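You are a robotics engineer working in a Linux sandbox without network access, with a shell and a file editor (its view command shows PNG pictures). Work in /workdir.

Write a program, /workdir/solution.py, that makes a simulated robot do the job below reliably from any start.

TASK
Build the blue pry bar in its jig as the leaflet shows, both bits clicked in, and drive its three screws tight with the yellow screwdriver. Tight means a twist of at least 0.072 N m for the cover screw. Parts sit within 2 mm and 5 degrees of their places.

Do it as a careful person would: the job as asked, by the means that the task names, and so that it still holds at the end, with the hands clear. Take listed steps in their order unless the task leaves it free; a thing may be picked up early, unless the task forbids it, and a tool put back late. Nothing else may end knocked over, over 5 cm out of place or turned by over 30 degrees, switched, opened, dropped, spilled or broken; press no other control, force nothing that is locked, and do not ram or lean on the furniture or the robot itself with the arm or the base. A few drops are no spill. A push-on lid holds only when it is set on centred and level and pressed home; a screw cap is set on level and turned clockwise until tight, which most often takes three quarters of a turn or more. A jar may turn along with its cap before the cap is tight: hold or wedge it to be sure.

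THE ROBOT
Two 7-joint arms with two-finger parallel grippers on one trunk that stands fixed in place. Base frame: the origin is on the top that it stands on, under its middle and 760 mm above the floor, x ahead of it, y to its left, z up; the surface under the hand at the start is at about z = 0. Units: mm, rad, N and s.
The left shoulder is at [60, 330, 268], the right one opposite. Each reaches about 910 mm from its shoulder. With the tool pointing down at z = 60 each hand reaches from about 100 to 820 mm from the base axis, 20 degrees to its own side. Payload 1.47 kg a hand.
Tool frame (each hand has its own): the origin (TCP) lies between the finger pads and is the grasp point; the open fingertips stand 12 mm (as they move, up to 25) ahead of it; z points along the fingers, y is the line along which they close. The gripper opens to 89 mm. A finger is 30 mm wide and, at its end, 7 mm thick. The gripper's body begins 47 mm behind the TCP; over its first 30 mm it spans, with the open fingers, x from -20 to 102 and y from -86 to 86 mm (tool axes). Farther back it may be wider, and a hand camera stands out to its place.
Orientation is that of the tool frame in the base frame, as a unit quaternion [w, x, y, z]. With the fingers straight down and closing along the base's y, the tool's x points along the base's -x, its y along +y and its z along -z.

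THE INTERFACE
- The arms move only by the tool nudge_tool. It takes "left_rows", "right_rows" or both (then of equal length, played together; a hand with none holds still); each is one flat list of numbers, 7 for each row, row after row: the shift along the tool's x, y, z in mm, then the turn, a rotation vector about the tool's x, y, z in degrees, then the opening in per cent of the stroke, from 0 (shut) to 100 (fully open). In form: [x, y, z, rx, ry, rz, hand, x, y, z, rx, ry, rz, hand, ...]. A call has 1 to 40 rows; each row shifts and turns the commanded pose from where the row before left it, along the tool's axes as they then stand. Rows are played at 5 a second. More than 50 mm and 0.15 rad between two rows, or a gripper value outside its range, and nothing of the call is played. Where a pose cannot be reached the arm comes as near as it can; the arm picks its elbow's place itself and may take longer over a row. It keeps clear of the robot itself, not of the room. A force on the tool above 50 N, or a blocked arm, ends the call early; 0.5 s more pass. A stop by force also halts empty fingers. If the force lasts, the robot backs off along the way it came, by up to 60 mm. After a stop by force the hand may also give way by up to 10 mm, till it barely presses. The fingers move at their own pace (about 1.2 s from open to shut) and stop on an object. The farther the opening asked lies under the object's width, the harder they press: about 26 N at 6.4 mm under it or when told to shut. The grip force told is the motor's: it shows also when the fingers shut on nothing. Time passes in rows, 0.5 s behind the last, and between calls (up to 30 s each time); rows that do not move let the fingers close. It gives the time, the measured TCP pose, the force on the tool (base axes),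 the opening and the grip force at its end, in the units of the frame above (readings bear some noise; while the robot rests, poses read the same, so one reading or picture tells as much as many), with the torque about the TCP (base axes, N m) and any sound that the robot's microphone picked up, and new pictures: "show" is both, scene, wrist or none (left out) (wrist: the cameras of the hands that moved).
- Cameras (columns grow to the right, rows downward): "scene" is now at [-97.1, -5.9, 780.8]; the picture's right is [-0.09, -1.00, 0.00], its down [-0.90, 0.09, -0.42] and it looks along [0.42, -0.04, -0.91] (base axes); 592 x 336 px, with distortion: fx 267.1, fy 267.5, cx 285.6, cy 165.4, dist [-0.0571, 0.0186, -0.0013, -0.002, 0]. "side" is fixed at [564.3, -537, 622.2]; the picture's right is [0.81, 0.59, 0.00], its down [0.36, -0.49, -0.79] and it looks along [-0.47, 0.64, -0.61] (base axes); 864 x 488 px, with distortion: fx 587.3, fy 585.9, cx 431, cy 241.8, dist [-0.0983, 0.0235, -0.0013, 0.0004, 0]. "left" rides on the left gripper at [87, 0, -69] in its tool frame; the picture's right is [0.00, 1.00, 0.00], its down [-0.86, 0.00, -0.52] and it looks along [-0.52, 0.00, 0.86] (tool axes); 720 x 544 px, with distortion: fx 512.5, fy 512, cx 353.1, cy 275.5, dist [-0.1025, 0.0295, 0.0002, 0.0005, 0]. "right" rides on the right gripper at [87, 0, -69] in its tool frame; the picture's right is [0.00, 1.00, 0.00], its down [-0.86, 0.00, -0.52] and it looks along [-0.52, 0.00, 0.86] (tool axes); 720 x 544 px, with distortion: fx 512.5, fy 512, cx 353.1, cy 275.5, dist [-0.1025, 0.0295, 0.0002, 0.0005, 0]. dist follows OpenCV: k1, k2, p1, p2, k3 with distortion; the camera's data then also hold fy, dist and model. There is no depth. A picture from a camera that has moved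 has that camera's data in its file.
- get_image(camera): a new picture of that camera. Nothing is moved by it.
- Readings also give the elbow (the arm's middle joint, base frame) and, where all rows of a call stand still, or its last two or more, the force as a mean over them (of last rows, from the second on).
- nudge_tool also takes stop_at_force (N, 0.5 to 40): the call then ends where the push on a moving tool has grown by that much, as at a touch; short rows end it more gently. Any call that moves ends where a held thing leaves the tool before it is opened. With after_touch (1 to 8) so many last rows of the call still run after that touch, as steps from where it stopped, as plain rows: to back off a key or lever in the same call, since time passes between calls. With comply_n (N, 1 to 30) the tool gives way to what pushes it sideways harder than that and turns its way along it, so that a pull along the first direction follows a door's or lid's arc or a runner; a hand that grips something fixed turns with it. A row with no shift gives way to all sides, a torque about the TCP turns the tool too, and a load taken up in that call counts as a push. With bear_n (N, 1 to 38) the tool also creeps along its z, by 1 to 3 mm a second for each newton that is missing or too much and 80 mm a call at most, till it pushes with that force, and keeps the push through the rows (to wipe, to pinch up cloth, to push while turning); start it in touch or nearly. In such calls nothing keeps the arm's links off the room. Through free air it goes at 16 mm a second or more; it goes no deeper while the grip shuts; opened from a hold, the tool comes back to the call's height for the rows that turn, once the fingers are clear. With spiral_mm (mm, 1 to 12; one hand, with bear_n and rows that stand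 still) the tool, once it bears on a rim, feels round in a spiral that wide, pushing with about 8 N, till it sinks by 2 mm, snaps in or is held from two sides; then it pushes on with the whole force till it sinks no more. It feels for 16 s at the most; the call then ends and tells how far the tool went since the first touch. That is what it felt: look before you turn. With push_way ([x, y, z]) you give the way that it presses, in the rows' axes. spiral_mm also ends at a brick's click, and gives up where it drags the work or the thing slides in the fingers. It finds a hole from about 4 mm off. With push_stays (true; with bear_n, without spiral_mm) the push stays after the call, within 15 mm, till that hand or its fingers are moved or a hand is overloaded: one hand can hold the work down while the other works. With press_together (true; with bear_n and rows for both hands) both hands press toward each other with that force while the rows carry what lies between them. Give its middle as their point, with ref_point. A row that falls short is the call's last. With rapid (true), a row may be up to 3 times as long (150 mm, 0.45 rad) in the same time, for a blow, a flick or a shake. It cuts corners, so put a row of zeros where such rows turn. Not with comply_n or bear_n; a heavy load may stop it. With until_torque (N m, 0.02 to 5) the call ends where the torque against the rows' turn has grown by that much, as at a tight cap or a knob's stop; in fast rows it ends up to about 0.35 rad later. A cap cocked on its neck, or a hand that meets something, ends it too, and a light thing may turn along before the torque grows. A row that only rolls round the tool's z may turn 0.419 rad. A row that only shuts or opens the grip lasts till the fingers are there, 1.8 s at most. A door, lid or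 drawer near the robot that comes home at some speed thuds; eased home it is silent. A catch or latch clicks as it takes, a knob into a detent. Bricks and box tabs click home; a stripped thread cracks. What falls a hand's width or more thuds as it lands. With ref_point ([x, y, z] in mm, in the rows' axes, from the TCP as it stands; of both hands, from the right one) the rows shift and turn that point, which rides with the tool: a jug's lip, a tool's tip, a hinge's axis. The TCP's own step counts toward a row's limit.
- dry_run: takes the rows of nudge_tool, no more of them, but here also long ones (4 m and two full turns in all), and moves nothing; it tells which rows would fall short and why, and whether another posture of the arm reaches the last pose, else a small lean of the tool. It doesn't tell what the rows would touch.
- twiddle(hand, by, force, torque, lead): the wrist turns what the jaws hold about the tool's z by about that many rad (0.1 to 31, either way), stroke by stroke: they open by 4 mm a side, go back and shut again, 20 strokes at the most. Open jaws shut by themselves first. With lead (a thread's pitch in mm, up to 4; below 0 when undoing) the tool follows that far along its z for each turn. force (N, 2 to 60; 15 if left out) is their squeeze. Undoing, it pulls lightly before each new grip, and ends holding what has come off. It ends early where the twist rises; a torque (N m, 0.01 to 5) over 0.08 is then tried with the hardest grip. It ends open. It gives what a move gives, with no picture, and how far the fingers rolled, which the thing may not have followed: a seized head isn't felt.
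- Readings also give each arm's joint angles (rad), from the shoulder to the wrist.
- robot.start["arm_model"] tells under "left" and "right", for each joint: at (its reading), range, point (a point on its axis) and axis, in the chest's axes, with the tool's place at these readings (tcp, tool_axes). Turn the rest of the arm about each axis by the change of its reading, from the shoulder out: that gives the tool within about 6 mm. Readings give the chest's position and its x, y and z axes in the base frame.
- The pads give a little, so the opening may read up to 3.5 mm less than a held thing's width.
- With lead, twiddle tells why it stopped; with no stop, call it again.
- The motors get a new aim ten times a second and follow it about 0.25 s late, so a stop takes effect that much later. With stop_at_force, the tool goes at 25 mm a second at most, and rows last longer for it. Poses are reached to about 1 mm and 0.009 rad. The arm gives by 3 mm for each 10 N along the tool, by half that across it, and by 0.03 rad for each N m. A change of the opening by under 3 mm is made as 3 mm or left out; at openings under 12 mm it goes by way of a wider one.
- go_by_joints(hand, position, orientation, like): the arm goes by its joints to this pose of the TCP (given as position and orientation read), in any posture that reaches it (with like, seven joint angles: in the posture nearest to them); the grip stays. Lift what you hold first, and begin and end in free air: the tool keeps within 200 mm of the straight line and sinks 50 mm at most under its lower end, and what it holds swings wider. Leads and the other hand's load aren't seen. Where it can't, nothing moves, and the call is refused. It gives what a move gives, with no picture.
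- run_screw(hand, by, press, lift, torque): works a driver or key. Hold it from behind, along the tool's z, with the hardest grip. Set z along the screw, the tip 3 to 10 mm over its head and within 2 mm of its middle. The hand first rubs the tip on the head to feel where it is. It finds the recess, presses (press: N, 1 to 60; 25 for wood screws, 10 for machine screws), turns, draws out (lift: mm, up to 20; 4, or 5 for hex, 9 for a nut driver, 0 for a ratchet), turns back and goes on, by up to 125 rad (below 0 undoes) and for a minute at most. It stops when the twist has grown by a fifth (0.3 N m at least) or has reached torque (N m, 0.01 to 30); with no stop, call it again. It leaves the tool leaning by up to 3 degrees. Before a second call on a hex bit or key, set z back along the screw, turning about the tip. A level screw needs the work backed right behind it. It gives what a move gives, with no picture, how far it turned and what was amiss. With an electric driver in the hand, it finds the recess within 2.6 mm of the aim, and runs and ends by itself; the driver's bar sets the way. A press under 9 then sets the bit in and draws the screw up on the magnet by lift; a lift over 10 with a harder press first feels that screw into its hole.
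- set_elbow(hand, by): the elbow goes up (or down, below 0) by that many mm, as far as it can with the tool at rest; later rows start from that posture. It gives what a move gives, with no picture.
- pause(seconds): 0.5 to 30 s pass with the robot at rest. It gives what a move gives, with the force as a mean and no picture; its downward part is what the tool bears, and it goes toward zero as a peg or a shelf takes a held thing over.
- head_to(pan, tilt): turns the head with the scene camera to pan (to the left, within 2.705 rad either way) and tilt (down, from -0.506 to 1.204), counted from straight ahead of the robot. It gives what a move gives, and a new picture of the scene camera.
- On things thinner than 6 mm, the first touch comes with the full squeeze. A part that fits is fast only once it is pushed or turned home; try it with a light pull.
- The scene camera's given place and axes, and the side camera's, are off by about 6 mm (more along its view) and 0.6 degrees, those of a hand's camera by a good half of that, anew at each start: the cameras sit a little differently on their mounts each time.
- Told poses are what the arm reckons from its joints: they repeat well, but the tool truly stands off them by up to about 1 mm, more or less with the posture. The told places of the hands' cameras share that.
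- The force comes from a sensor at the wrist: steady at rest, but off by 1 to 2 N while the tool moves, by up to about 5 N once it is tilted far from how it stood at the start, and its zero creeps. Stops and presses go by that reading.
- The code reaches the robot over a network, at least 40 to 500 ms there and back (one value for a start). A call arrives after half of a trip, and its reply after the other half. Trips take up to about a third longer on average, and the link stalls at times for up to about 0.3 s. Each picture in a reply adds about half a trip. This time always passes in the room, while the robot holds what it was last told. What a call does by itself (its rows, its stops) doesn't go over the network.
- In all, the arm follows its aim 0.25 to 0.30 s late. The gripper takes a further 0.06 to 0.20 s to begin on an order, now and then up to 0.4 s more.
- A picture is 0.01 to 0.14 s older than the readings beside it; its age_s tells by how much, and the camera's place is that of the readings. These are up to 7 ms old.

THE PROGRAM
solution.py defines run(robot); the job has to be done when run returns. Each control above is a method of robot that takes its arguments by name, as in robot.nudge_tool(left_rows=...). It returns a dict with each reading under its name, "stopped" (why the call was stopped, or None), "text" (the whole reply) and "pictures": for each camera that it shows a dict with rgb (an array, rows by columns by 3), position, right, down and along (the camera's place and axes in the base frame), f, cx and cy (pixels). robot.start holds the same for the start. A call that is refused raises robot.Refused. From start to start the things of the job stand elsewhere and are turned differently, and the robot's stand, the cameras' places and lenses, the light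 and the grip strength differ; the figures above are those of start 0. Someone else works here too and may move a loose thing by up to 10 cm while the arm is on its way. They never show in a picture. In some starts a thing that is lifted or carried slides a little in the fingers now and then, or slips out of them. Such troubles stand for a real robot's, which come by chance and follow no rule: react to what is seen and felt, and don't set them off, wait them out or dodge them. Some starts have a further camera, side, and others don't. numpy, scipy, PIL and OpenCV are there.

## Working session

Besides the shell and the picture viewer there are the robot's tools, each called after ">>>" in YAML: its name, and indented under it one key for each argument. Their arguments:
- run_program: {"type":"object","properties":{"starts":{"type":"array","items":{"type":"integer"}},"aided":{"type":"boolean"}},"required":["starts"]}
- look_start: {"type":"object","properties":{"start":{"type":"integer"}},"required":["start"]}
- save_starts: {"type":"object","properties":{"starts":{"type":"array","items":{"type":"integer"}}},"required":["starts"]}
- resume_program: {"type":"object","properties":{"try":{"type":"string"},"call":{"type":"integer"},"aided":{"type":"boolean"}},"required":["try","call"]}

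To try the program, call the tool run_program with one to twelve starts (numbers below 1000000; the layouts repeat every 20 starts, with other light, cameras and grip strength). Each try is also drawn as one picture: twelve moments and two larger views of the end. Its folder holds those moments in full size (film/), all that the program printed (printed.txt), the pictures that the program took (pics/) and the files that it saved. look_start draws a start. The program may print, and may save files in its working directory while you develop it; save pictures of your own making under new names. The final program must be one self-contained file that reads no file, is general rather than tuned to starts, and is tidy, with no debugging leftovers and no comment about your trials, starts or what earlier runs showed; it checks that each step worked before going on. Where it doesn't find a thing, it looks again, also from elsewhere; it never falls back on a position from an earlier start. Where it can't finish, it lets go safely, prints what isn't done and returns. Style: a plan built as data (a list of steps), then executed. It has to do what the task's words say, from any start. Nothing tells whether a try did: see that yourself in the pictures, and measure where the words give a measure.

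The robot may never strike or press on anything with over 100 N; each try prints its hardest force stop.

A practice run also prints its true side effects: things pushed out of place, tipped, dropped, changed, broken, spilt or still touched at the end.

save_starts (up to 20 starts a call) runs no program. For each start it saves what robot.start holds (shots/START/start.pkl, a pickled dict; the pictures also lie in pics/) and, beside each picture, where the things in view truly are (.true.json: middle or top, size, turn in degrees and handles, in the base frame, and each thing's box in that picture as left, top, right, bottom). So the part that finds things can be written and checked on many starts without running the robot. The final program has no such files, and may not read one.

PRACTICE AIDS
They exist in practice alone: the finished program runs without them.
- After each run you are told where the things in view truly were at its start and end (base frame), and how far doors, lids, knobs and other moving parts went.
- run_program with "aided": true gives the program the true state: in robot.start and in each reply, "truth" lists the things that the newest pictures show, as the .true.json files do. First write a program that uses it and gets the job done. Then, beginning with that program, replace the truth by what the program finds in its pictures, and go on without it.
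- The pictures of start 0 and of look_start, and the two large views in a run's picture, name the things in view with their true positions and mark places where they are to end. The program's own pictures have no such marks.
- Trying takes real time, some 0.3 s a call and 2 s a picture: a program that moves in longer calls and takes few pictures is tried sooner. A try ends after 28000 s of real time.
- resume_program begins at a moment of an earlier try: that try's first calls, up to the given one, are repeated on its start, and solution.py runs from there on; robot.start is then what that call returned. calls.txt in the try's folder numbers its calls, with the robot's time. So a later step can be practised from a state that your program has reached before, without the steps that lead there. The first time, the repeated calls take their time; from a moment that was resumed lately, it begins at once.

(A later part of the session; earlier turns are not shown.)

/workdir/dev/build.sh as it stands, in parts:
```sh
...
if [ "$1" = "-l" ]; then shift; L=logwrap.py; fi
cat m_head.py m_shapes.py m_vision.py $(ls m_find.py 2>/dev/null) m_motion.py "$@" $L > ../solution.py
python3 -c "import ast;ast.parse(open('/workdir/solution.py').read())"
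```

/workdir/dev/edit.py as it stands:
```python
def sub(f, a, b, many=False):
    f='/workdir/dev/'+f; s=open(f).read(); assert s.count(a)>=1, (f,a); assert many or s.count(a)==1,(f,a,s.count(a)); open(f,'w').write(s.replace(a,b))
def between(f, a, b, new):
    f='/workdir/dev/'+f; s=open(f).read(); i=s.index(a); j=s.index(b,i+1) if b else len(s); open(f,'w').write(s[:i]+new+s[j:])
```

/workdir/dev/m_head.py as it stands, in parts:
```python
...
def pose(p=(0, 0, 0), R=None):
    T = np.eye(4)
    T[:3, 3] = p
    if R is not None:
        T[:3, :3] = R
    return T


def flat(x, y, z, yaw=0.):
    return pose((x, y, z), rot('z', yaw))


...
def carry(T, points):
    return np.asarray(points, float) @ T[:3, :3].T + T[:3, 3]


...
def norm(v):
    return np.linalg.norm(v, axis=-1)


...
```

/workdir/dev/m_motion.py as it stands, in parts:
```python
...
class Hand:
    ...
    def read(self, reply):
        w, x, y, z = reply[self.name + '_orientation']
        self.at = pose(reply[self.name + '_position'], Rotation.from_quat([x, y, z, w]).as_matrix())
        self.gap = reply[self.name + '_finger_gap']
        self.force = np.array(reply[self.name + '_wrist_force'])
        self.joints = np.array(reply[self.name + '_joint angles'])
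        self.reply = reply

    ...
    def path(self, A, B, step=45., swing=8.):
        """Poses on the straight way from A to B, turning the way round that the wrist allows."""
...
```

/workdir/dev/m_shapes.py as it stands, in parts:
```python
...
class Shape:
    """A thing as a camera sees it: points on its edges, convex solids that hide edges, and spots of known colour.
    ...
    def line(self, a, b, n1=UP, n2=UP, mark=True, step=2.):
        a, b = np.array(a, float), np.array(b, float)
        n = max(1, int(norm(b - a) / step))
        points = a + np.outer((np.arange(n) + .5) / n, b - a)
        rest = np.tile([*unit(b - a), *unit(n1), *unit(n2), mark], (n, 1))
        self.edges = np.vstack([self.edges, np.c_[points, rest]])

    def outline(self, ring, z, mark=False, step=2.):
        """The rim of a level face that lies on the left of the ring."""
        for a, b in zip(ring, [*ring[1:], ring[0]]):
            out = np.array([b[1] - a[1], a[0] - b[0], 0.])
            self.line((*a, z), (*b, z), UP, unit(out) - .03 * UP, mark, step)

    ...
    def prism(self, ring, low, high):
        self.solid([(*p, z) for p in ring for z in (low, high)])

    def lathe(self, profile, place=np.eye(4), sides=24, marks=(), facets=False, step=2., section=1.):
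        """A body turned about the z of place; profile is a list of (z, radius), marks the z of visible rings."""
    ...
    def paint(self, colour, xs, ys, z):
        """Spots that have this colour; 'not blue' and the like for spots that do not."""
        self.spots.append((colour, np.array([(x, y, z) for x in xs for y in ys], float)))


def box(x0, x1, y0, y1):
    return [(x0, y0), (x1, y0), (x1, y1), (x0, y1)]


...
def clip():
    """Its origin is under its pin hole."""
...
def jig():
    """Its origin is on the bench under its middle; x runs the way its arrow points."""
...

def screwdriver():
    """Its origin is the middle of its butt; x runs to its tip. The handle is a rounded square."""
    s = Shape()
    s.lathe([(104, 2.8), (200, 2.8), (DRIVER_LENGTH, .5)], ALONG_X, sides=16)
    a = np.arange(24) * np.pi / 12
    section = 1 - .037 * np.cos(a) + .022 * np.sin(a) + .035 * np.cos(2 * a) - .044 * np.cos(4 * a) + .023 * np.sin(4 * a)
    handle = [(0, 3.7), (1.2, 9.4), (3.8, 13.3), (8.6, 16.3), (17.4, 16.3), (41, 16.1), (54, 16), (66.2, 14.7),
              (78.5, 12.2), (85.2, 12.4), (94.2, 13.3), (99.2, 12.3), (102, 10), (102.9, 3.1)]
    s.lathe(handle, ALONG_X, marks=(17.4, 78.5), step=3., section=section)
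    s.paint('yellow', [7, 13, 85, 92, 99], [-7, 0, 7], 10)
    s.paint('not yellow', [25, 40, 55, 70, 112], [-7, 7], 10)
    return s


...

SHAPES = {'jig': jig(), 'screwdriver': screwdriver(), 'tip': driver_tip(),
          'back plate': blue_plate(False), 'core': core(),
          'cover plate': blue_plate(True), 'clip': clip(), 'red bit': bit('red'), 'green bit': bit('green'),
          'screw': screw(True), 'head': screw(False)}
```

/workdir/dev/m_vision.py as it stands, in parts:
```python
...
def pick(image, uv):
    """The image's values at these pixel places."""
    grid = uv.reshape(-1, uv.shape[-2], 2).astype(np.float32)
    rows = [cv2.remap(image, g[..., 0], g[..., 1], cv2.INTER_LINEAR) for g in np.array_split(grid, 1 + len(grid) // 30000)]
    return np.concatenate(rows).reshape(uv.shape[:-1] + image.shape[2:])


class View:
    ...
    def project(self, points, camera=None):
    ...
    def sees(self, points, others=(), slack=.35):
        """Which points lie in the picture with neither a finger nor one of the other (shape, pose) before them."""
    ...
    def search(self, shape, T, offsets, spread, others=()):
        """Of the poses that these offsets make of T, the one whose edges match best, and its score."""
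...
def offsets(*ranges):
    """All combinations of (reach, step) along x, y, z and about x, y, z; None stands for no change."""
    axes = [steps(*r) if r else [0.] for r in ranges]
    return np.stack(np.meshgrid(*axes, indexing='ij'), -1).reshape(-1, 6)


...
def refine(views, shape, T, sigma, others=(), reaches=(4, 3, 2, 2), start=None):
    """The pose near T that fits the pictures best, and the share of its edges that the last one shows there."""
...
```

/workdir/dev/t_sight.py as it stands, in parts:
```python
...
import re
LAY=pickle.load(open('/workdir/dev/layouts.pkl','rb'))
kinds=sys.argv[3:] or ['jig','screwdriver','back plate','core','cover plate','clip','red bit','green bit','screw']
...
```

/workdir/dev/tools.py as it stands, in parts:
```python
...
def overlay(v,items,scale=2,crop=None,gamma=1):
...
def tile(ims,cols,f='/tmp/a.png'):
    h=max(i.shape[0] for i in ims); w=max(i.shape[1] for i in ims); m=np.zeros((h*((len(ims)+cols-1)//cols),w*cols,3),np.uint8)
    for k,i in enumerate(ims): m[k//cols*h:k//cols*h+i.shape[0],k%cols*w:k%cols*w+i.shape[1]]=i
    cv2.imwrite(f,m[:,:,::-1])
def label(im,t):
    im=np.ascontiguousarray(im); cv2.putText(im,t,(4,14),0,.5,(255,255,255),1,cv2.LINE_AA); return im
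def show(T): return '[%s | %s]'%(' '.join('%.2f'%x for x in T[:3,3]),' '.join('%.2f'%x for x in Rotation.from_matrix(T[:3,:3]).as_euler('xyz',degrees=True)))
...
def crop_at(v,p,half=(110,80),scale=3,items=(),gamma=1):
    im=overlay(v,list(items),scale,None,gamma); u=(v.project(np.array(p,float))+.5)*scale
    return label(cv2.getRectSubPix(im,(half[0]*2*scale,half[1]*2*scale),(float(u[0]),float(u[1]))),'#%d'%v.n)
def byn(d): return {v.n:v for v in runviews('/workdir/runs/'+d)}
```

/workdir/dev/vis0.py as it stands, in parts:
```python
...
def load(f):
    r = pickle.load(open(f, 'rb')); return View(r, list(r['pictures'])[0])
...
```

```bash
cd /workdir; for d in runs/013_start13 runs/014_start7 runs/017_start0 runs/017_start13 runs/025_start53 runs/027_start73 runs/028_start61 runs/028_start93; do echo "== $d"; python3 - $d <<'E'
import sys,re
d=sys.argv[1]
t=open(d+'/replies.txt').read()
calls=re.split(r'^(?=#\d+ )',t,flags=re.M)[1:]
import os
dbg=open(d+'/dbg.txt').read().splitlines() if os.path.exists(d+'/dbg.txt') else []
k=0
for i,c in enumerate(calls):
    if 'left the tool' in c:
        k+=1
        if k>3: break
        h='right' if '(right hand)' in c else 'left'
        n=int(c.split()[0][1:])
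        for cc in calls[max(0,i-2):i+1]:
            print('   ',cc.splitlines()[0][:110], re.search(h+r'_position: (.*)',cc).group(1), re.search(h+r'_finger_gap: (.*)',cc).group(1), re.search(r'time_s: (.*)',cc).group(1), [l[:150] for l in cc.splitlines() if 'heard' in l or 'stopped' in l])
        print('     dbg:',[l[:70] for l in dbg if re.match(r'#(%d|%d|%d|%d) '%(n-3,n-2,n-1,n),l)][:4])
E
done
```

```text
== runs/013_start13
    #13 nudge_tool {'right_rows': '2 rows, last [0.0, 0.0, 0.0, 0.0, 0.0, 0.0, 0.0]'} [238.1, 118.0, 40.6] 22.0 29.4 []
    #14 nudge_tool {'right_rows': '4 rows, last [0.0, 0.0, 0.0, 0.0, 0.0, 0.0, 0.0]'} [237.8, 117.8, 55.9] 22.0 31.0 []
    #15 nudge_tool {'right_rows': '10 rows, last [0.0, 0.0, 0.0, 0.0, 0.0, 0.0, 0.0]', 'show': 'wrist'} [271.3, -138.9, 86.2] 0.0 33.5 ['stopped in row 10 (right hand): the held thing left the tool; the commanded pose is now the measured one']
     dbg: []
== runs/014_start7
    #72 nudge_tool {'left_rows': '13 rows, last [0.0, 0.0, 0.0, 0.0, 0.0, 0.0, 19.5]', 'stop_at_force': 4} [198.7, 145.0, 43.3] 16.8 145.2 []
    #73 nudge_tool {'left_rows': '2 rows, last [0.0, 0.0, 0.0, 0.0, 0.0, 0.0, 0.0]'} [199.9, 143.9, 45.9] 0.0 146.9 []
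    #74 nudge_tool {'left_rows': '4 rows, last [0.0, 0.0, 0.0, 0.0, 0.0, 0.0, 0.0]'} [198.3, 145.9, 56.9] 0.0 148.0 ['stopped in row 3 (left hand): the held thing left the tool; the commanded pose is now the measured one']
     dbg: []
== runs/017_start0
    #27 nudge_tool {'right_rows': '2 rows, last [0.0, 0.0, 0.0, 0.0, 0.0, 0.0, 0.0]'} [290.9, 180.4, 40.4] 21.8 82.2 []
    #28 nudge_tool {'right_rows': '4 rows, last [0.0, 0.0, 0.0, 0.0, 0.0, 0.0, 0.0]'} [290.7, 180.9, 54.8] 21.8 83.9 []
    #29 nudge_tool {'right_rows': '14 rows, last [0.0, 0.0, 0.0, 0.0, 0.0, 0.0, 0.0]'} [262.2, 96.1, 82.8] 0.0 85.7 ['stopped in row 5 (right hand): the held thing left the tool; the commanded pose is now the measured one']
     dbg: ['#27   gripped 1.13 21.80 [0.2, 0.4, -0.3]', '#29 TROUBLE the right hand stopped short: stopped in row 5 (right hand']
== runs/017_start13
    #114 nudge_tool {'right_rows': '2 rows, last [0.0, 0.0, 0.0, 0.0, 0.0, 0.0, 0.0]'} [206.7, 8.8, 46.6] 8.8 275.2 []
    #115 nudge_tool {'right_rows': '4 rows, last [0.0, 0.0, 0.0, 0.0, 0.0, 0.0, 0.0]'} [206.5, 8.5, 61.8] 8.8 276.7 []
    #116 nudge_tool {'right_rows': '15 rows, last [0.0, 0.0, 0.0, 0.0, 0.0, 0.0, 0.0]'} [213.6, -12.4, 84.9] 0.0 278.2 ['stopped in row 5 (right hand): the held thing left the tool; the commanded pose is now the measured one']
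     dbg: ['#114   gripped 0.52 8.80 [0.2, 0.0, 0.1]', '#116 TROUBLE the right hand stopped short: stopped in row 5 (right han']
== runs/025_start53
    #90 nudge_tool {'right_rows': '2 rows, last [0.0, 0.0, 0.0, 0.0, 0.0, 0.0, 0.0]'} [320.3, 126.1, 38.7] 22.1 198.0 []
    #91 nudge_tool {'right_rows': '4 rows, last [0.0, 0.0, 0.0, 0.0, 0.0, 0.0, 0.0]'} [320.1, 126.2, 53.4] 22.1 199.5 []
    #92 nudge_tool {'right_rows': '13 rows, last [0.0, 0.0, 0.0, 0.0, 0.0, 0.0, 0.0]'} [296.8, 54.6, 82.1] 0.0 200.9 ['stopped in row 4 (right hand): the held thing left the tool; the commanded pose is now the measured one']
     dbg: ['#90   gripped -0.38 22.10 [-0.1, 0.2, 0.3]', '#92 TROUBLE the right hand stopped short: stopped in row 4 (right hand']
== runs/027_start73
    #84 nudge_tool {'right_rows': '8 rows, last [0.0, 0.0, 0.0, -0.0, -0.0, 0.0, 19.5]', 'stop_at_force': 3} [235.2, -179.3, 57.0] 16.8 171.0 ["stopped in row 8 (right hand): the force on the tool changed by as much as was asked; the commanded pose now lies on the row's line, as far along as t"]
    #85 nudge_tool {'right_rows': '2 rows, last [0.0, 0.0, 0.0, 0.0, 0.0, 0.0, 0.0]'} [235.3, -179.4, 58.3] 3.9 172.6 []
    #86 nudge_tool {'right_rows': '3 rows, last [0.0, 0.0, 0.0, 0.0, 0.0, 0.0, 0.0]'} [235.7, -181.7, 59.7] 0.0 174.0 ['stopped in row 3 (right hand): the held thing left the tool; the commanded pose is now the measured one']
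     dbg: ['#85   regrip 3.90 [0.5 0.5 -1.4|-0.3 -0.1 -0.2]', '#86 TROUBLE the right hand stopped short: stopped in row 3 (right hand']
    #95 nudge_tool {'right_rows': '3 rows, last [0.0, 0.0, 0.0, 0.0, 0.0, 0.0, 19.5]'} [235.1, -179.5, 65.2] 16.8 194.4 []
    #96 nudge_tool {'right_rows': '8 rows, last [0.0, 0.0, 0.0, -0.0, 0.0, 0.0, 19.5]', 'stop_at_force': 3} [235.3, -179.6, 57.2] 16.8 196.7 []
    #97 nudge_tool {'right_rows': '2 rows, last [0.0, 0.0, 0.0, 0.0, 0.0, 0.0, 0.0]'} [236.2, -179.1, 60.0] 0.0 198.6 ['stopped in row 2 (right hand): the held thing left the tool; the commanded pose is now the measured one']
     dbg: ['#94   jig 0.58 [235.3 -149.9 0.1|-0.0 -0.0 -90.2]', '#94   offset 3.75', '#97   regrip 0.00 [0.5 1.2 -2.8|-0.0 0.4 0.1]', '#97   shifted -3.75 0.00 [0.0, 0.0, 0.0]']
    #107 nudge_tool {'right_rows': '3 rows, last [0.0, 0.0, 0.0, 0.0, 0.0, 0.0, 19.5]'} [234.0, -180.4, 64.4] 17.9 214.8 []
    #108 nudge_tool {'right_rows': '8 rows, last [0.0, 0.0, 0.0, -0.0, 0.0, 0.0, 19.5]', 'stop_at_force': 3} [234.9, -179.7, 57.1] 17.9 217.2 ["stopped in row 8 (right hand): the force on the tool changed by as much as was asked; the commanded pose now lies on the row's line, as far along as t"]
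    #109 nudge_tool {'right_rows': '2 rows, last [0.0, 0.0, 0.0, 0.0, 0.0, 0.0, 0.0]'} [235.9, -179.3, 59.9] 0.0 219.3 ['stopped in row 2 (right hand): the held thing left the tool; the commanded pose is now the measured one']
     dbg: ['#106   jig 0.56 [235.0 -149.8 0.0|-0.0 -0.0 -90.1]', '#106   offset 3.81', '#109   regrip 0.00 [0.3 1.2 -2.8|-0.0 0.2 -0.2]', '#109   shifted -3.81 0.00 [0.0, 0.0, 0.0]']
== runs/028_start61
    #17 nudge_tool {'right_rows': '25 rows, last [0.0, 0.0, 0.0, 0.0, 0.0, 0.0, 0.0]'} [233.5, -187.7, 77.4] 22.1 52.5 []
    #18 nudge_tool {'right_rows': '2 rows, last [0.0, 0.0, 0.0, 0.0, 0.0, 0.0, 0.0]', 'show': 'wrist'} [234.7, -187.1, 70.8] 22.1 53.5 []
    #19 nudge_tool {'right_rows': '2 rows, last [0.0, 0.0, 0.0, 0.0, 0.0, 0.0, 0.0]'} [234.8, -188.2, 57.9] 0.0 54.6 ['stopped in row 2 (right hand): the held thing left the tool; the commanded pose is now the measured one']
     dbg: ['#18   held 0.78 [-0.7 0.0 0.0|0.0 0.0 -0.0] 22.10', '#18   jig 0.73 [234.6 -200.3 -0.1|-0.0 -0.0 -90.1]', '#19 TROUBLE the right hand stopped short: stopped in row 2 (right hand']
== runs/028_start93
    #30 nudge_tool {'right_rows': '2 rows, last [0.0, 0.0, 0.0, 0.0, 0.0, 0.0, 0.0]'} [280.6, 120.4, 38.7] 22.0 72.7 []
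    #31 nudge_tool {'right_rows': '4 rows, last [0.0, 0.0, 0.0, 0.0, 0.0, 0.0, 0.0]'} [280.3, 120.4, 52.6] 22.0 74.2 []
    #32 nudge_tool {'right_rows': '13 rows, last [0.0, 0.0, 0.0, 0.0, 0.0, 0.0, 0.0]'} [268.4, 47.6, 83.0] 0.0 75.6 ['stopped in row 4 (right hand): the held thing left the tool; the commanded pose is now the measured one']
     dbg: ['#30   gripped -0.30 22.00 [-0.4, 0.3, 0.4]', '#32 TROUBLE the right hand stopped short: stopped in row 4 (right hand']
    #157 nudge_tool {'right_rows': '2 rows, last [0.0, 0.0, 0.0, 0.0, 0.0, 0.0, 0.0]'} [200.3, 64.9, 45.7] 8.8 360.8 []
    #158 nudge_tool {'right_rows': '4 rows, last [0.0, 0.0, 0.0, 0.0, 0.0, 0.0, 0.0]'} [200.1, 64.9, 60.9] 8.8 362.2 []
    #159 nudge_tool {'right_rows': '15 rows, last [0.0, 0.0, 0.0, 0.0, 0.0, 0.0, 0.0]'} [207.8, 7.8, 84.6] 0.0 363.6 ['stopped in row 4 (right hand): the held thing left the tool; the commanded pose is now the measured one']
     dbg: ['#157   gripped 0.89 8.80 [0.0, -0.5, 0.8]', '#159 TROUBLE the right hand stopped short: stopped in row 4 (right han']
    #301 go_by_joints {'hand': 'left', 'position': [293.34523779156063, 563.3452377915607, 390.0], 'orientation':  [-216.7, -684.2, 389.6] 31.1 1064.8 []
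    #302 go_by_joints {'hand': 'left', 'position': [-217.04766389654623, 684.6048391230249, 390.0], 'orientation': [-216.6, -684.4, 389.5] 31.1 1067.2 []
    #303 go_by_joints {'hand': 'right', 'position': [293.34523779156063, -563.3452377915607, 390.0], 'orientation' [197.6, -667.9, 395.9] 0.0 1069.2 ['heard: thud', 'stopped (right hand): the held thing left the tool; the commanded pose is now the measured one']
     dbg: ['#303 HEARD heard: thud']
```

```bash
cd /workdir; cat > /tmp/v.py <<'E'
exec(open('dev/tools.py').read())
ims=[]
for s in (1,3,5,6):
    V=byn('030_start%d'%s)
    for n,v in V.items():
        if v.tool[2,3]<200 and 25<n<66:
            for t in v.reply.get('truth',[]):
                if t['name']=='cover screw' and t['tilt']>10 and v.sees(np.array([t['centre']],float))[0] and norm(v.camera[:3,3]-t['centre'])<200:
                    ims.append(label(crop_at(v,t['centre'],(50,40),2),'          %d t%d d%d'%(s,t['tilt'],norm(v.camera[:3,3]-t['centre']))))
print(len(ims))
tile(ims[::max(1,len(ims)//42+ (len(ims)%42>0))][:42],7)
E
OMP_NUM_THREADS=1 timeout 200 python3 /tmp/v.py
```

```text
61
```

View /tmp/a.png

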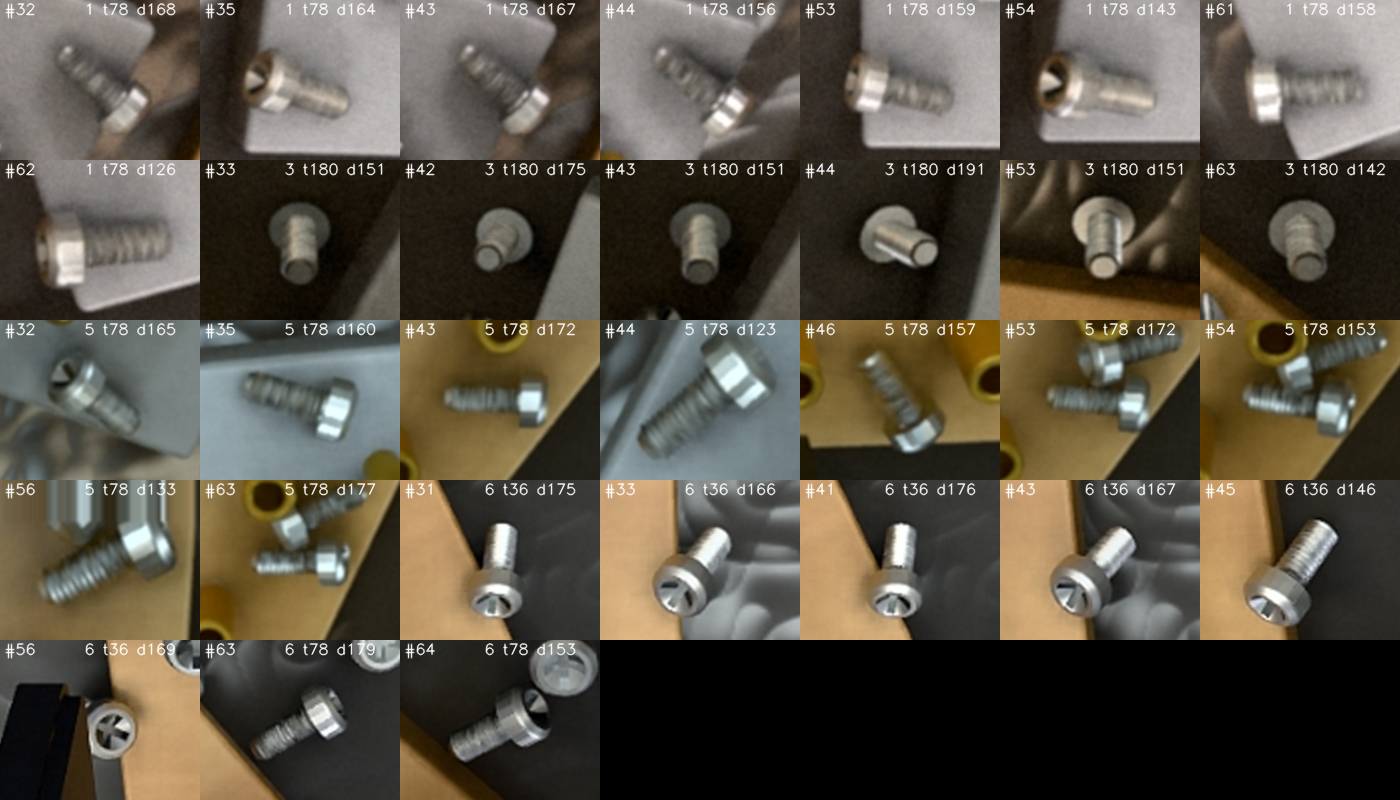

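```bash
cd /workdir; cat > /tmp/v.py <<'E'
exec(open('dev/tools.py').read())
for s in (1,3,5,6):
    V=byn('030_start%d'%s)
    for n,v in V.items():
        t=[t for t in v.reply.get('truth',[]) if t['name']=='parts board']
        if t: print(s,n,v.hand,t[0]); break
V=byn('029_start113')
print([(n,v.hand,v.tool[:3,3].round()) for n,v in V.items()][:90])
E
OMP_NUM_THREADS=1 timeout 200 python3 /tmp/v.py | sed 's/array//g' | cut -c1-3500
```

```text
1 7 left {'name': 'parts board', 'centre': [266.0, 69.0, 11.0], 'size': [230.0, 170.0, 22.0], 'yaw': -90.0, 'tilt': 0, 'foot_top_z': [0.0, 22.0]}
3 7 left {'name': 'parts board', 'centre': [263.0, 179.0, 11.0], 'size': [230.0, 170.0, 22.0], 'yaw': -94.0, 'tilt': 0, 'foot_top_z': [0.0, 22.0]}
5 7 left {'name': 'parts board', 'centre': [275.0, 65.0, 11.0], 'size': [230.0, 170.0, 22.0], 'yaw': -90.0, 'tilt': 0, 'foot_top_z': [0.0, 22.0]}
6 6 left {'name': 'parts board', 'centre': [275.0, 19.0, 11.0], 'size': [230.0, 170.0, 22.0], 'yaw': -89.0, 'tilt': 0, 'foot_top_z': [0.0, 22.0]}
[(7, 'left', ([290., 185., 320.])), (8, 'left', ([290.,  -1., 320.])), (9, 'left', ([ 290., -185.,  321.])), (16, 'right', ([ 290., -264.,  321.])), (17, 'right', ([290., -79., 321.])), (18, 'right', ([290., 105., 320.])), (19, 'right', ([276., 130., 105.])), (20, 'right', ([238., 117.,  73.])), (26, 'right', ([ 234., -136.,   70.])), (29, 'right', ([ 234., -137.,   69.])), (34, 'right', ([ 280., -137.,   95.])), (35, 'right', ([ 234., -137.,   95.])), (36, 'right', ([237., 127., 104.])), (37, 'right', ([279., 122.,  73.])), (43, 'right', ([ 234., -145.,   76.])), (48, 'right', ([ 280., -145.,   95.])), (49, 'right', ([ 234., -145.,   95.])), (50, 'right', ([237.,  98., 105.])), (51, 'right', ([194., 132.,  78.])), (57, 'right', ([ 235., -145.,   74.])),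 (62, 'right', ([ 280., -169.,   95.])), (63, 'right', ([ 235., -169.,   96.])), (64, 'right', ([ 235., -169.,   96.])), (70, 'right', ([236.,  66., 105.])), (71, 'right', ([197.,  94.,  74.])), (77, 'right', ([ 235., -180.,   76.])), (82, 'right', ([ 280., -205.,   95.])), (83, 'right', ([ 235., -205.,   95.])), (84, 'right', ([ 235., -205.,   95.])), (91, 'right', ([ 234., -205.,   95.])), (97, 'right', ([280., 131., 105.])), (98, 'right', ([321., 126.,  73.])), (104, 'right', ([ 235., -137.,   76.])), (109, 'right', ([ 280., -138.,   95.])), (110, 'right', ([ 234., -138.,   95.])), (111, 'right', ([226., 210., 105.])), (112, 'right', ([190., 178.,  76.])), (118, 'right', ([234., -97.,  79.])), (123, 'right', ([280., -71.,  95.])), (124, 'right', ([235., -71.,  95.])), (125, 'right', ([174.,  48., 106.])), (126, 'right', ([202.,   6.,  70.])), (132, 'right', ([234., -71.,  88.])), (137, 'right', ([280., -46.,  95.])), (138, 'right', ([235., -46.,  95.])), (139, 'right', ([170., 105., 106.])), (140, 'right', ([196.,  61.,  70.])), (146, 'right', ([ 235., -125.,   87.])), (151, 'right', ([ 280., -151.,   95.])), (152, 'right', ([ 235., -151.,   95.])), (153, 'right', ([172.,  75., 106.])), (154, 'right', ([200.,  34.,  70.])), (160, 'right', ([ 235., -207.,   87.])), (165, 'right', ([ 280., -233.,   95.])), (166, 'right', ([ 235., -233.,   96.])), (173, 'left', ([ 297., -163.,  150.])), (174, 'left', ([ 329., -145.,   80.])), (184, 'left', ([274.,  25., 177.])), (195, 'right', ([239., -65., 236.])), (196, 'right', ([241., -58., 236.])), (197, 'right', ([238., -63., 236.])), (198, 'right', ([238., -61., 236.])), (204, 'right', ([234., -70., 239.])), (208, 'right', ([ 260., -214.,  320.])), (209, 'right', ([260., -29., 320.])), (210, 'right', ([259., 156., 320.])), (211, 'right',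 ([238., -62., 236.])), (212, 'right', ([247., -55., 235.])), (222, 'right', ([246., -55., 234.])), (223, 'right', ([252., -50., 233.])), (224, 'right', ([249., -52., 234.])), (225, 'right', ([249., -51., 234.])), (236, 'left', ([285.,  81., 228.])), (251, 'left', ([274.,  24., 175.])), (262, 'right', ([ 241., -119.,  234.])), (263, 'right', ([ 243., -118.,  235.])), (264, 'right', ([ 240., -120.,  235.])), (265, 'right', ([ 245., -116.,  235.])), (276, 'right', ([ 236., -126.,  239.])), (280, 'right', ([ 305., -235.,  320.])), (281, 'right', ([305., -49., 319.])), (282, 'right', ([304., 135., 320.])), (283, 'right', ([ 240., -122.,  235.])), (284, 'right', ([ 246., -114.,  234.])), (285, 'right', ([ 243., -118.,  235.])), (286, 'right', ([ 246., -114.,  234.])), (293, 'right', ([ 244., -115.,  232.])), (294, 'right', ([ 247., -114.,  233.])), (302, 'right', ([ 249., -199.,  235.])), (303, 'right', ([ 252., -197., 
```

```bash
cd /workdir; cat > /tmp/v.py <<'E'
exec(open('dev/tools.py').read())
V=byn('029_start113')
B=flat(275,115,0,-90)
ims=[]
for n,z in ((210,16),(282,16),(111,16),(97,16)):
    v=V[n]; g=.36
    P=np.stack(np.broadcast_arrays(np.arange(-125,125,g)[None,:],np.arange(95,-95,-g)[:,None],z),-1)
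    im=np.ascontiguousarray(pick(v.smooth,v.project(carry(B,P))).clip(0,255).astype(np.uint8))
    for x in range(-120,121,20):
        cv2.line(im,(int((x+125)/g),0),(int((x+125)/g),im.shape[0]),(0,255,255) if x==0 else (0,110,110)); cv2.putText(im,str(x),(int((x+125)/g)+2,im.shape[0]-4),0,.35,(255,255,255))
    for y in range(-80,81,20):
        cv2.line(im,(0,int((95-y)/g)),(im.shape[1],int((95-y)/g)),(0,255,255) if y==0 else (0,110,110)); cv2.putText(im,str(y),(2,int((95-y)/g)-2),0,.35,(255,255,255))
    ims.append(label(im,'#%d'%n))
tile(ims,2)
E
OMP_NUM_THREADS=1 timeout 200 python3 /tmp/v.py
```

```text
(no output)
```

View /tmp/a.png

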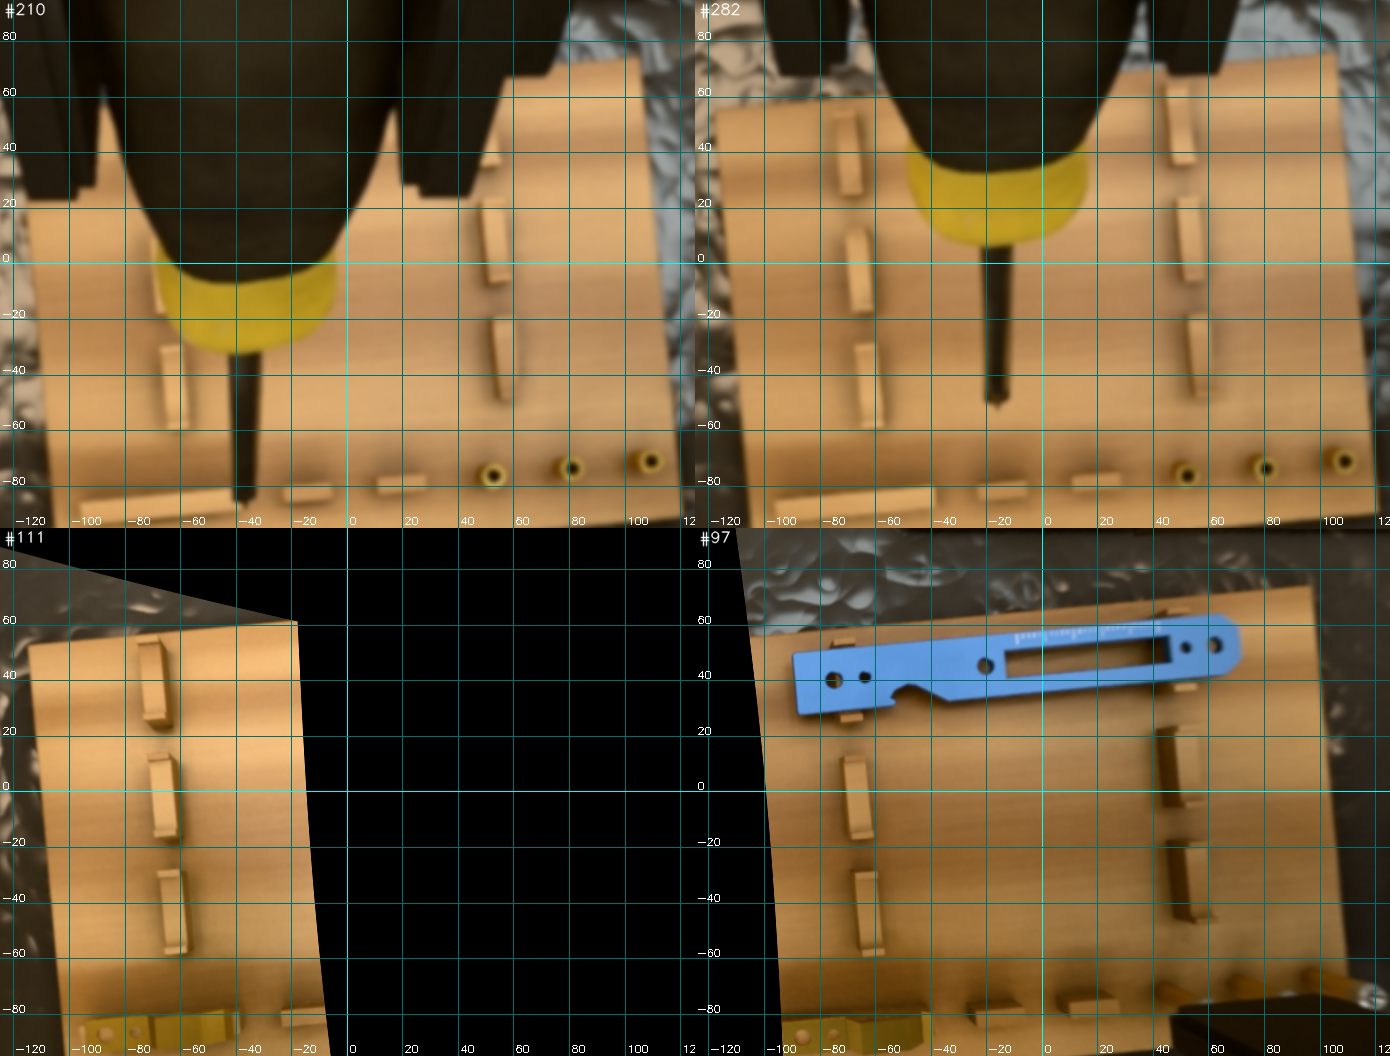

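```bash
cd /workdir; cat > /tmp/e.py <<'E'
exec(open('dev/edit.py').read())
sub('m_shapes.py','''def screwdriver():''','''def board():
    """Its origin is on the bench under its middle; x runs along the row of small parts, toward the screws' tubes."""
    s = Shape()
    s.outline(box(-115, 115, -85, 85), 8, step=4.)
    s.prism(box(-115, 115, -85, 85), 0, 8)
    rests = [(x, y, 4, 15, 19) for x in (-60, 60) for y in (-21, 21, 63)]
    for x, y, dx, dy, top in rests + [(-74, -63, 28, 3.2, 16), (-20, -63, 8.5, 2.7, 16), (11, -63, 8.5, 2.7, 16)]:
        s.outline(box(x - dx, x + dx, y - dy, y + dy), 16, step=3.)
        s.prism(box(x - dx, x + dx, y - dy, y + dy), 8, 16)
        for side in (-1, 1) if top > 16 else ():
            s.prism(box(x - dx, x + dx, y + 12 * side, y + dy * side), 16, top)
    for x in (44, 72, 100):
        s.lathe([(8, 4.8), (21, 4.8)], pose((x, -63, 0)), sides=12, marks=(21,), step=3.)
    s.paint('wood', np.arange(-108, 109, 36), [-78, -44, 0, 80], 8)
    s.paint('not wood', np.arange(-108, 109, 36), [-94, 94], 8)
    s.paint('not wood', [-124, 124], np.arange(-75, 76, 30), 8)
    return s


def screwdriver():''')
sub('m_shapes.py',"SHAPES = {'jig': jig(), ","SHAPES = {'jig': jig(), 'board': board(), ")
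E
python3 /tmp/e.py; cat > /tmp/v.py <<'E'
exec(open('dev/tools.py').read())
V=byn('029_start113')
B=flat(275,115,0,-85)@pose((-4,-15,0))
S=SHAPES['board']
vs=[V[n] for n in (18,111,125,139,153,97)]
T=vs[0].search(S,B,offsets((20,2),(20,2),None,None,None,(4,1)),3)[0]
T,sh=refine(vs[:1],S,T,(3,3,.1,.01,.01,3))
T,sh=refine(vs,S,T,(3,3,.1,.01,.01,3)); print(show(T),sh)
tile([overlay(v,[(S,T)],1) for v in vs[1:5]],2)
E
OMP_NUM_THREADS=1 timeout 200 python3 /tmp/v.py
```

```text
[256.77 112.58 -0.01 | 0.00 0.00 -83.74] 0.11742424242424243
```

View /tmp/a.png

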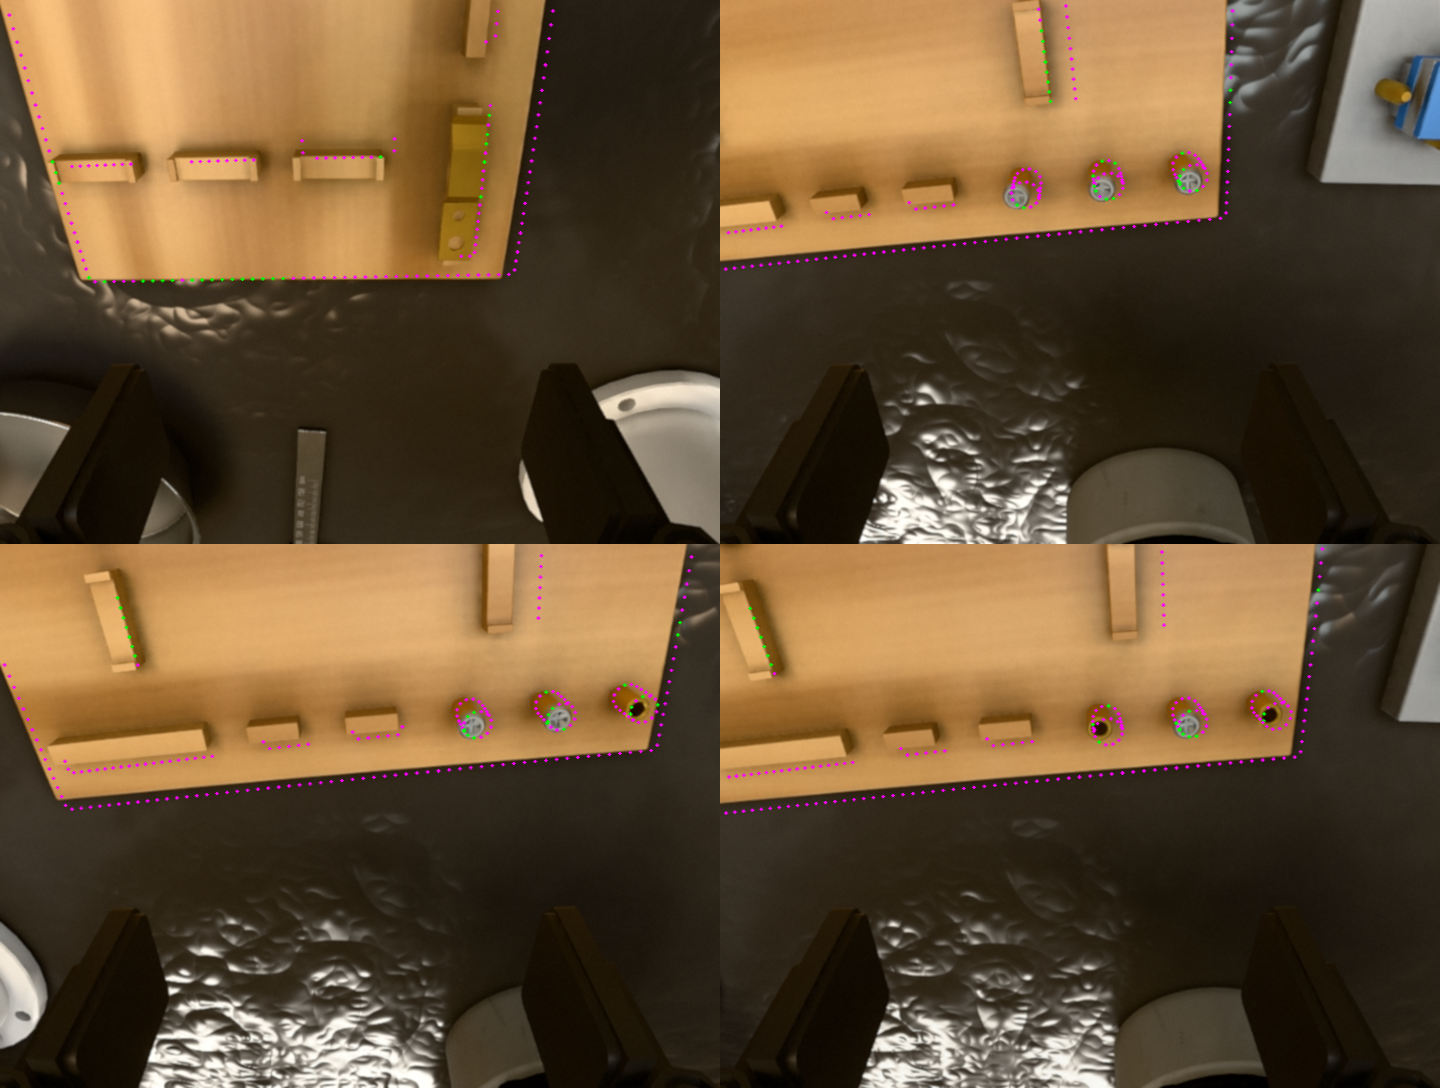

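```bash
cd /workdir; cat > /tmp/v.py <<'E'
exec(open('dev/tools.py').read())
V=byn('029_start113')
B=flat(258.5,114,0,-84.5)
ims=[]
for n,z in ((18,8),(18,16),(139,16),(111,16)):
    v=V[n]; g=.36
    P=np.stack(np.broadcast_arrays(np.arange(-125,125,g)[None,:],np.arange(95,-95,-g)[:,None],z),-1)
    im=np.ascontiguousarray(pick(v.smooth,v.project(carry(B,P))).clip(0,255).astype(np.uint8))
    for x in range(-120,121,10):
        cv2.line(im,(int((x+125)/g),0),(int((x+125)/g),im.shape[0]),(0,255,255) if x==0 else (0,110,110)); cv2.putText(im,str(x),(int((x+125)/g)+2,im.shape[0]-4),0,.3,(255,255,255))
    for y in range(-90,91,10):
        cv2.line(im,(0,int((95-y)/g)),(im.shape[1],int((95-y)/g)),(0,255,255) if y==0 else (0,110,110)); cv2.putText(im,str(y),(2,int((95-y)/g)-2),0,.3,(255,255,255))
    ims.append(label(im,'#%d'%n))
tile(ims,2)
import pickle
L=pickle.load(open('dev/layouts.pkl','rb'))
for k in range(20):
    print(k,[(t['centre'],t['size'],t['yaw']) for t in L[k] if t['name']=='parts board'] if isinstance(L[k],list) else [(v) for n,v in L[k].items() if 'board' in str(n)])
E
OMP_NUM_THREADS=1 timeout 200 python3 /tmp/v.py | cut -c1-200
```

```text
0 [([269.0, 175.0, 11.0], [230.0, 170.0, 22.0], -88.0)]
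1 [([266.0, 69.0, 11.0], [230.0, 170.0, 22.0], -90.0)]
2 [([268.0, 87.0, 11.0], [230.0, 170.0, 22.0], -92.0)]
3 [([263.0, 179.0, 11.0], [230.0, 170.0, 22.0], -94.0)]
4 [([203.0, 34.0, 11.0], [230.0, 170.0, 22.0], -88.0)]
5 [([275.0, 65.0, 11.0], [230.0, 170.0, 22.0], -90.0)]
6 [([275.0, 19.0, 11.0], [230.0, 170.0, 22.0], -89.0)]
7 [([262.0, 158.0, 11.0], [230.0, 170.0, 22.0], -92.0)]
8 [([275.0, 65.0, 11.0], [230.0, 170.0, 22.0], -90.0)]
9 [([265.0, 81.0, 11.0], [230.0, 170.0, 22.0], -91.0)]
10 [([225.0, -35.0, 11.0], [230.0, 170.0, 22.0], -90.0)]
11 [([275.0, 65.0, 11.0], [230.0, 170.0, 22.0], -90.0)]
12 [([225.0, 15.0, 11.0], [230.0, 170.0, 22.0], -90.0)]
13 [([259.0, 114.0, 11.0], [230.0, 170.0, 22.0], -85.0)]
14 [([268.0, 109.0, 11.0], [230.0, 170.0, 22.0], -86.0)]
15 [([225.0, 132.0, 11.0], [230.0, 170.0, 22.0], -89.0)]
16 [([269.0, 171.0, 11.0], [230.0, 170.0, 22.0], -87.0)]
17 [([268.0, 69.0, 11.0], [230.0, 170.0, 22.0], -85.0)]
18 [([274.0, 64.0, 11.0], [230.0, 170.0, 22.0], -90.0)]
19 [([258.0, 172.0, 11.0], [230.0, 170.0, 22.0], -87.0)]
```

View /tmp/a.png

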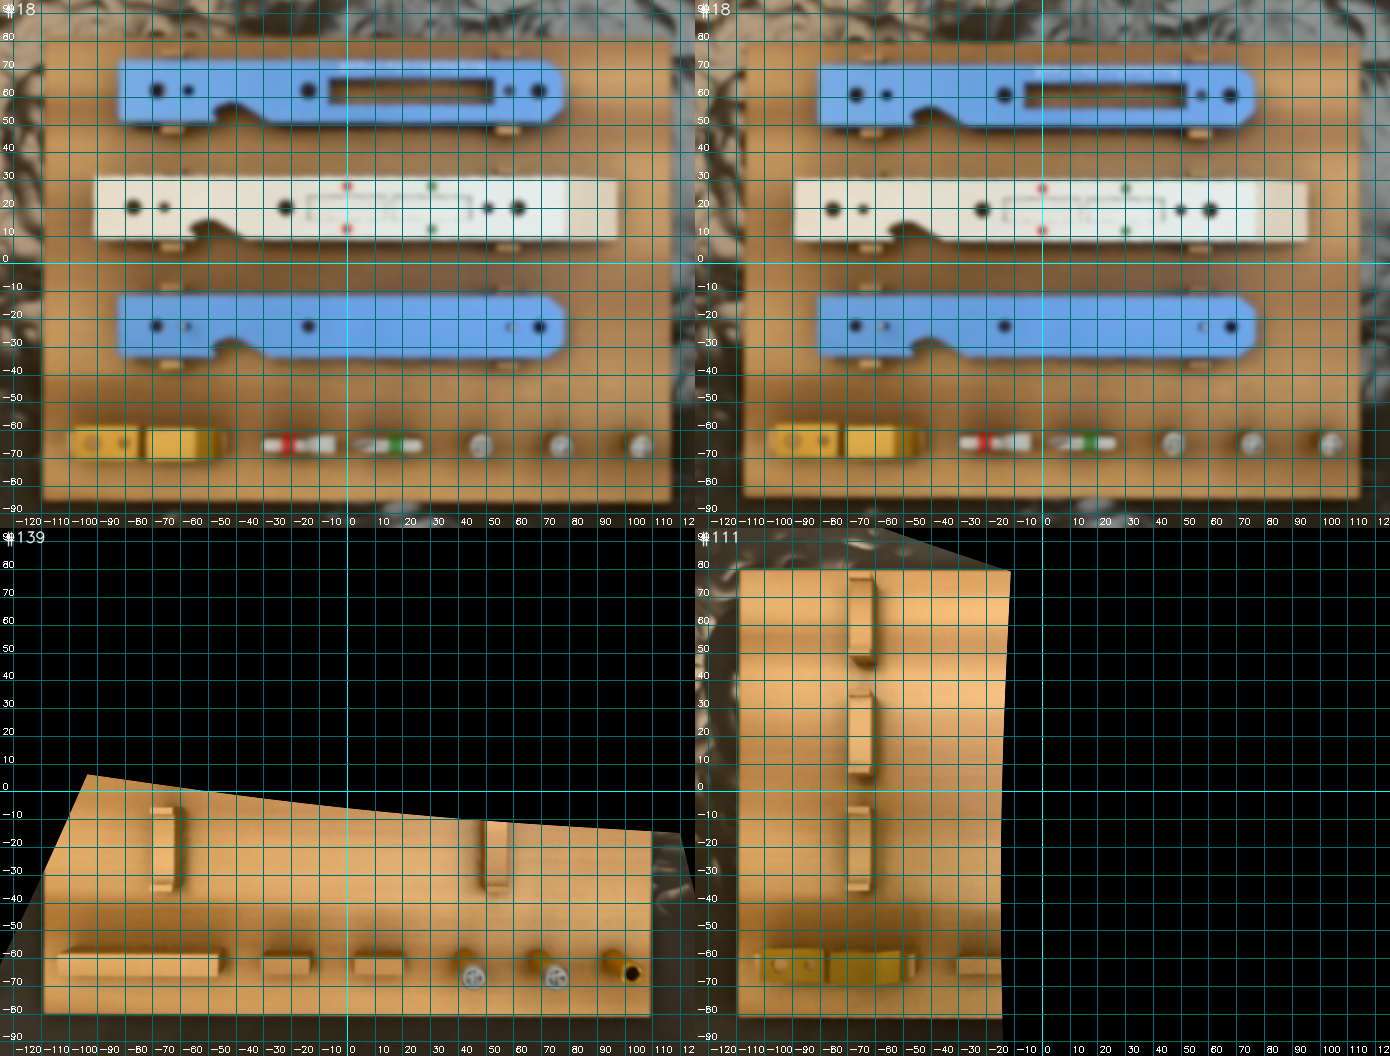

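```bash
cd /workdir; cat > /tmp/e.py <<'E'
exec(open('dev/edit.py').read())
sub('m_shapes.py','for x in (-60, 60) for y in (-21, 21, 63)]','for x in (-66, 54) for y in (-21, 21, 63)]')
sub('m_shapes.py','[(-74, -63, 28, 3.2, 16), (-20, -63, 8.5, 2.7, 16), (11, -63, 8.5, 2.7, 16)]','[(-75, -63, 29, 4, 16), (-22, -63, 8.5, 3, 16), (11.5, -63, 8.5, 3, 16)]')
sub('m_shapes.py','[(8, 4.8), (21, 4.8)]','[(8, 4), (21, 4)]')
E
python3 /tmp/e.py; cat > /tmp/v.py <<'E'
exec(open('dev/tools.py').read())
V=byn('029_start113')
B=flat(259,114,0,-85)
S=SHAPES['board']
vs=[V[n] for n in (111,125,139,153,97)]
T,sh=refine(vs,S,B,(3,3,.1,.01,.01,3),reaches=(6,4,3,2)); print(show(T),sh)
tile([overlay(v,[(S,T)],1) for v in vs[:4]],2)
E
OMP_NUM_THREADS=1 timeout 200 python3 /tmp/v.py
```

```text
[258.98 114.30 -0.06 | 0.00 0.00 -84.79] 0.45255474452554745
```

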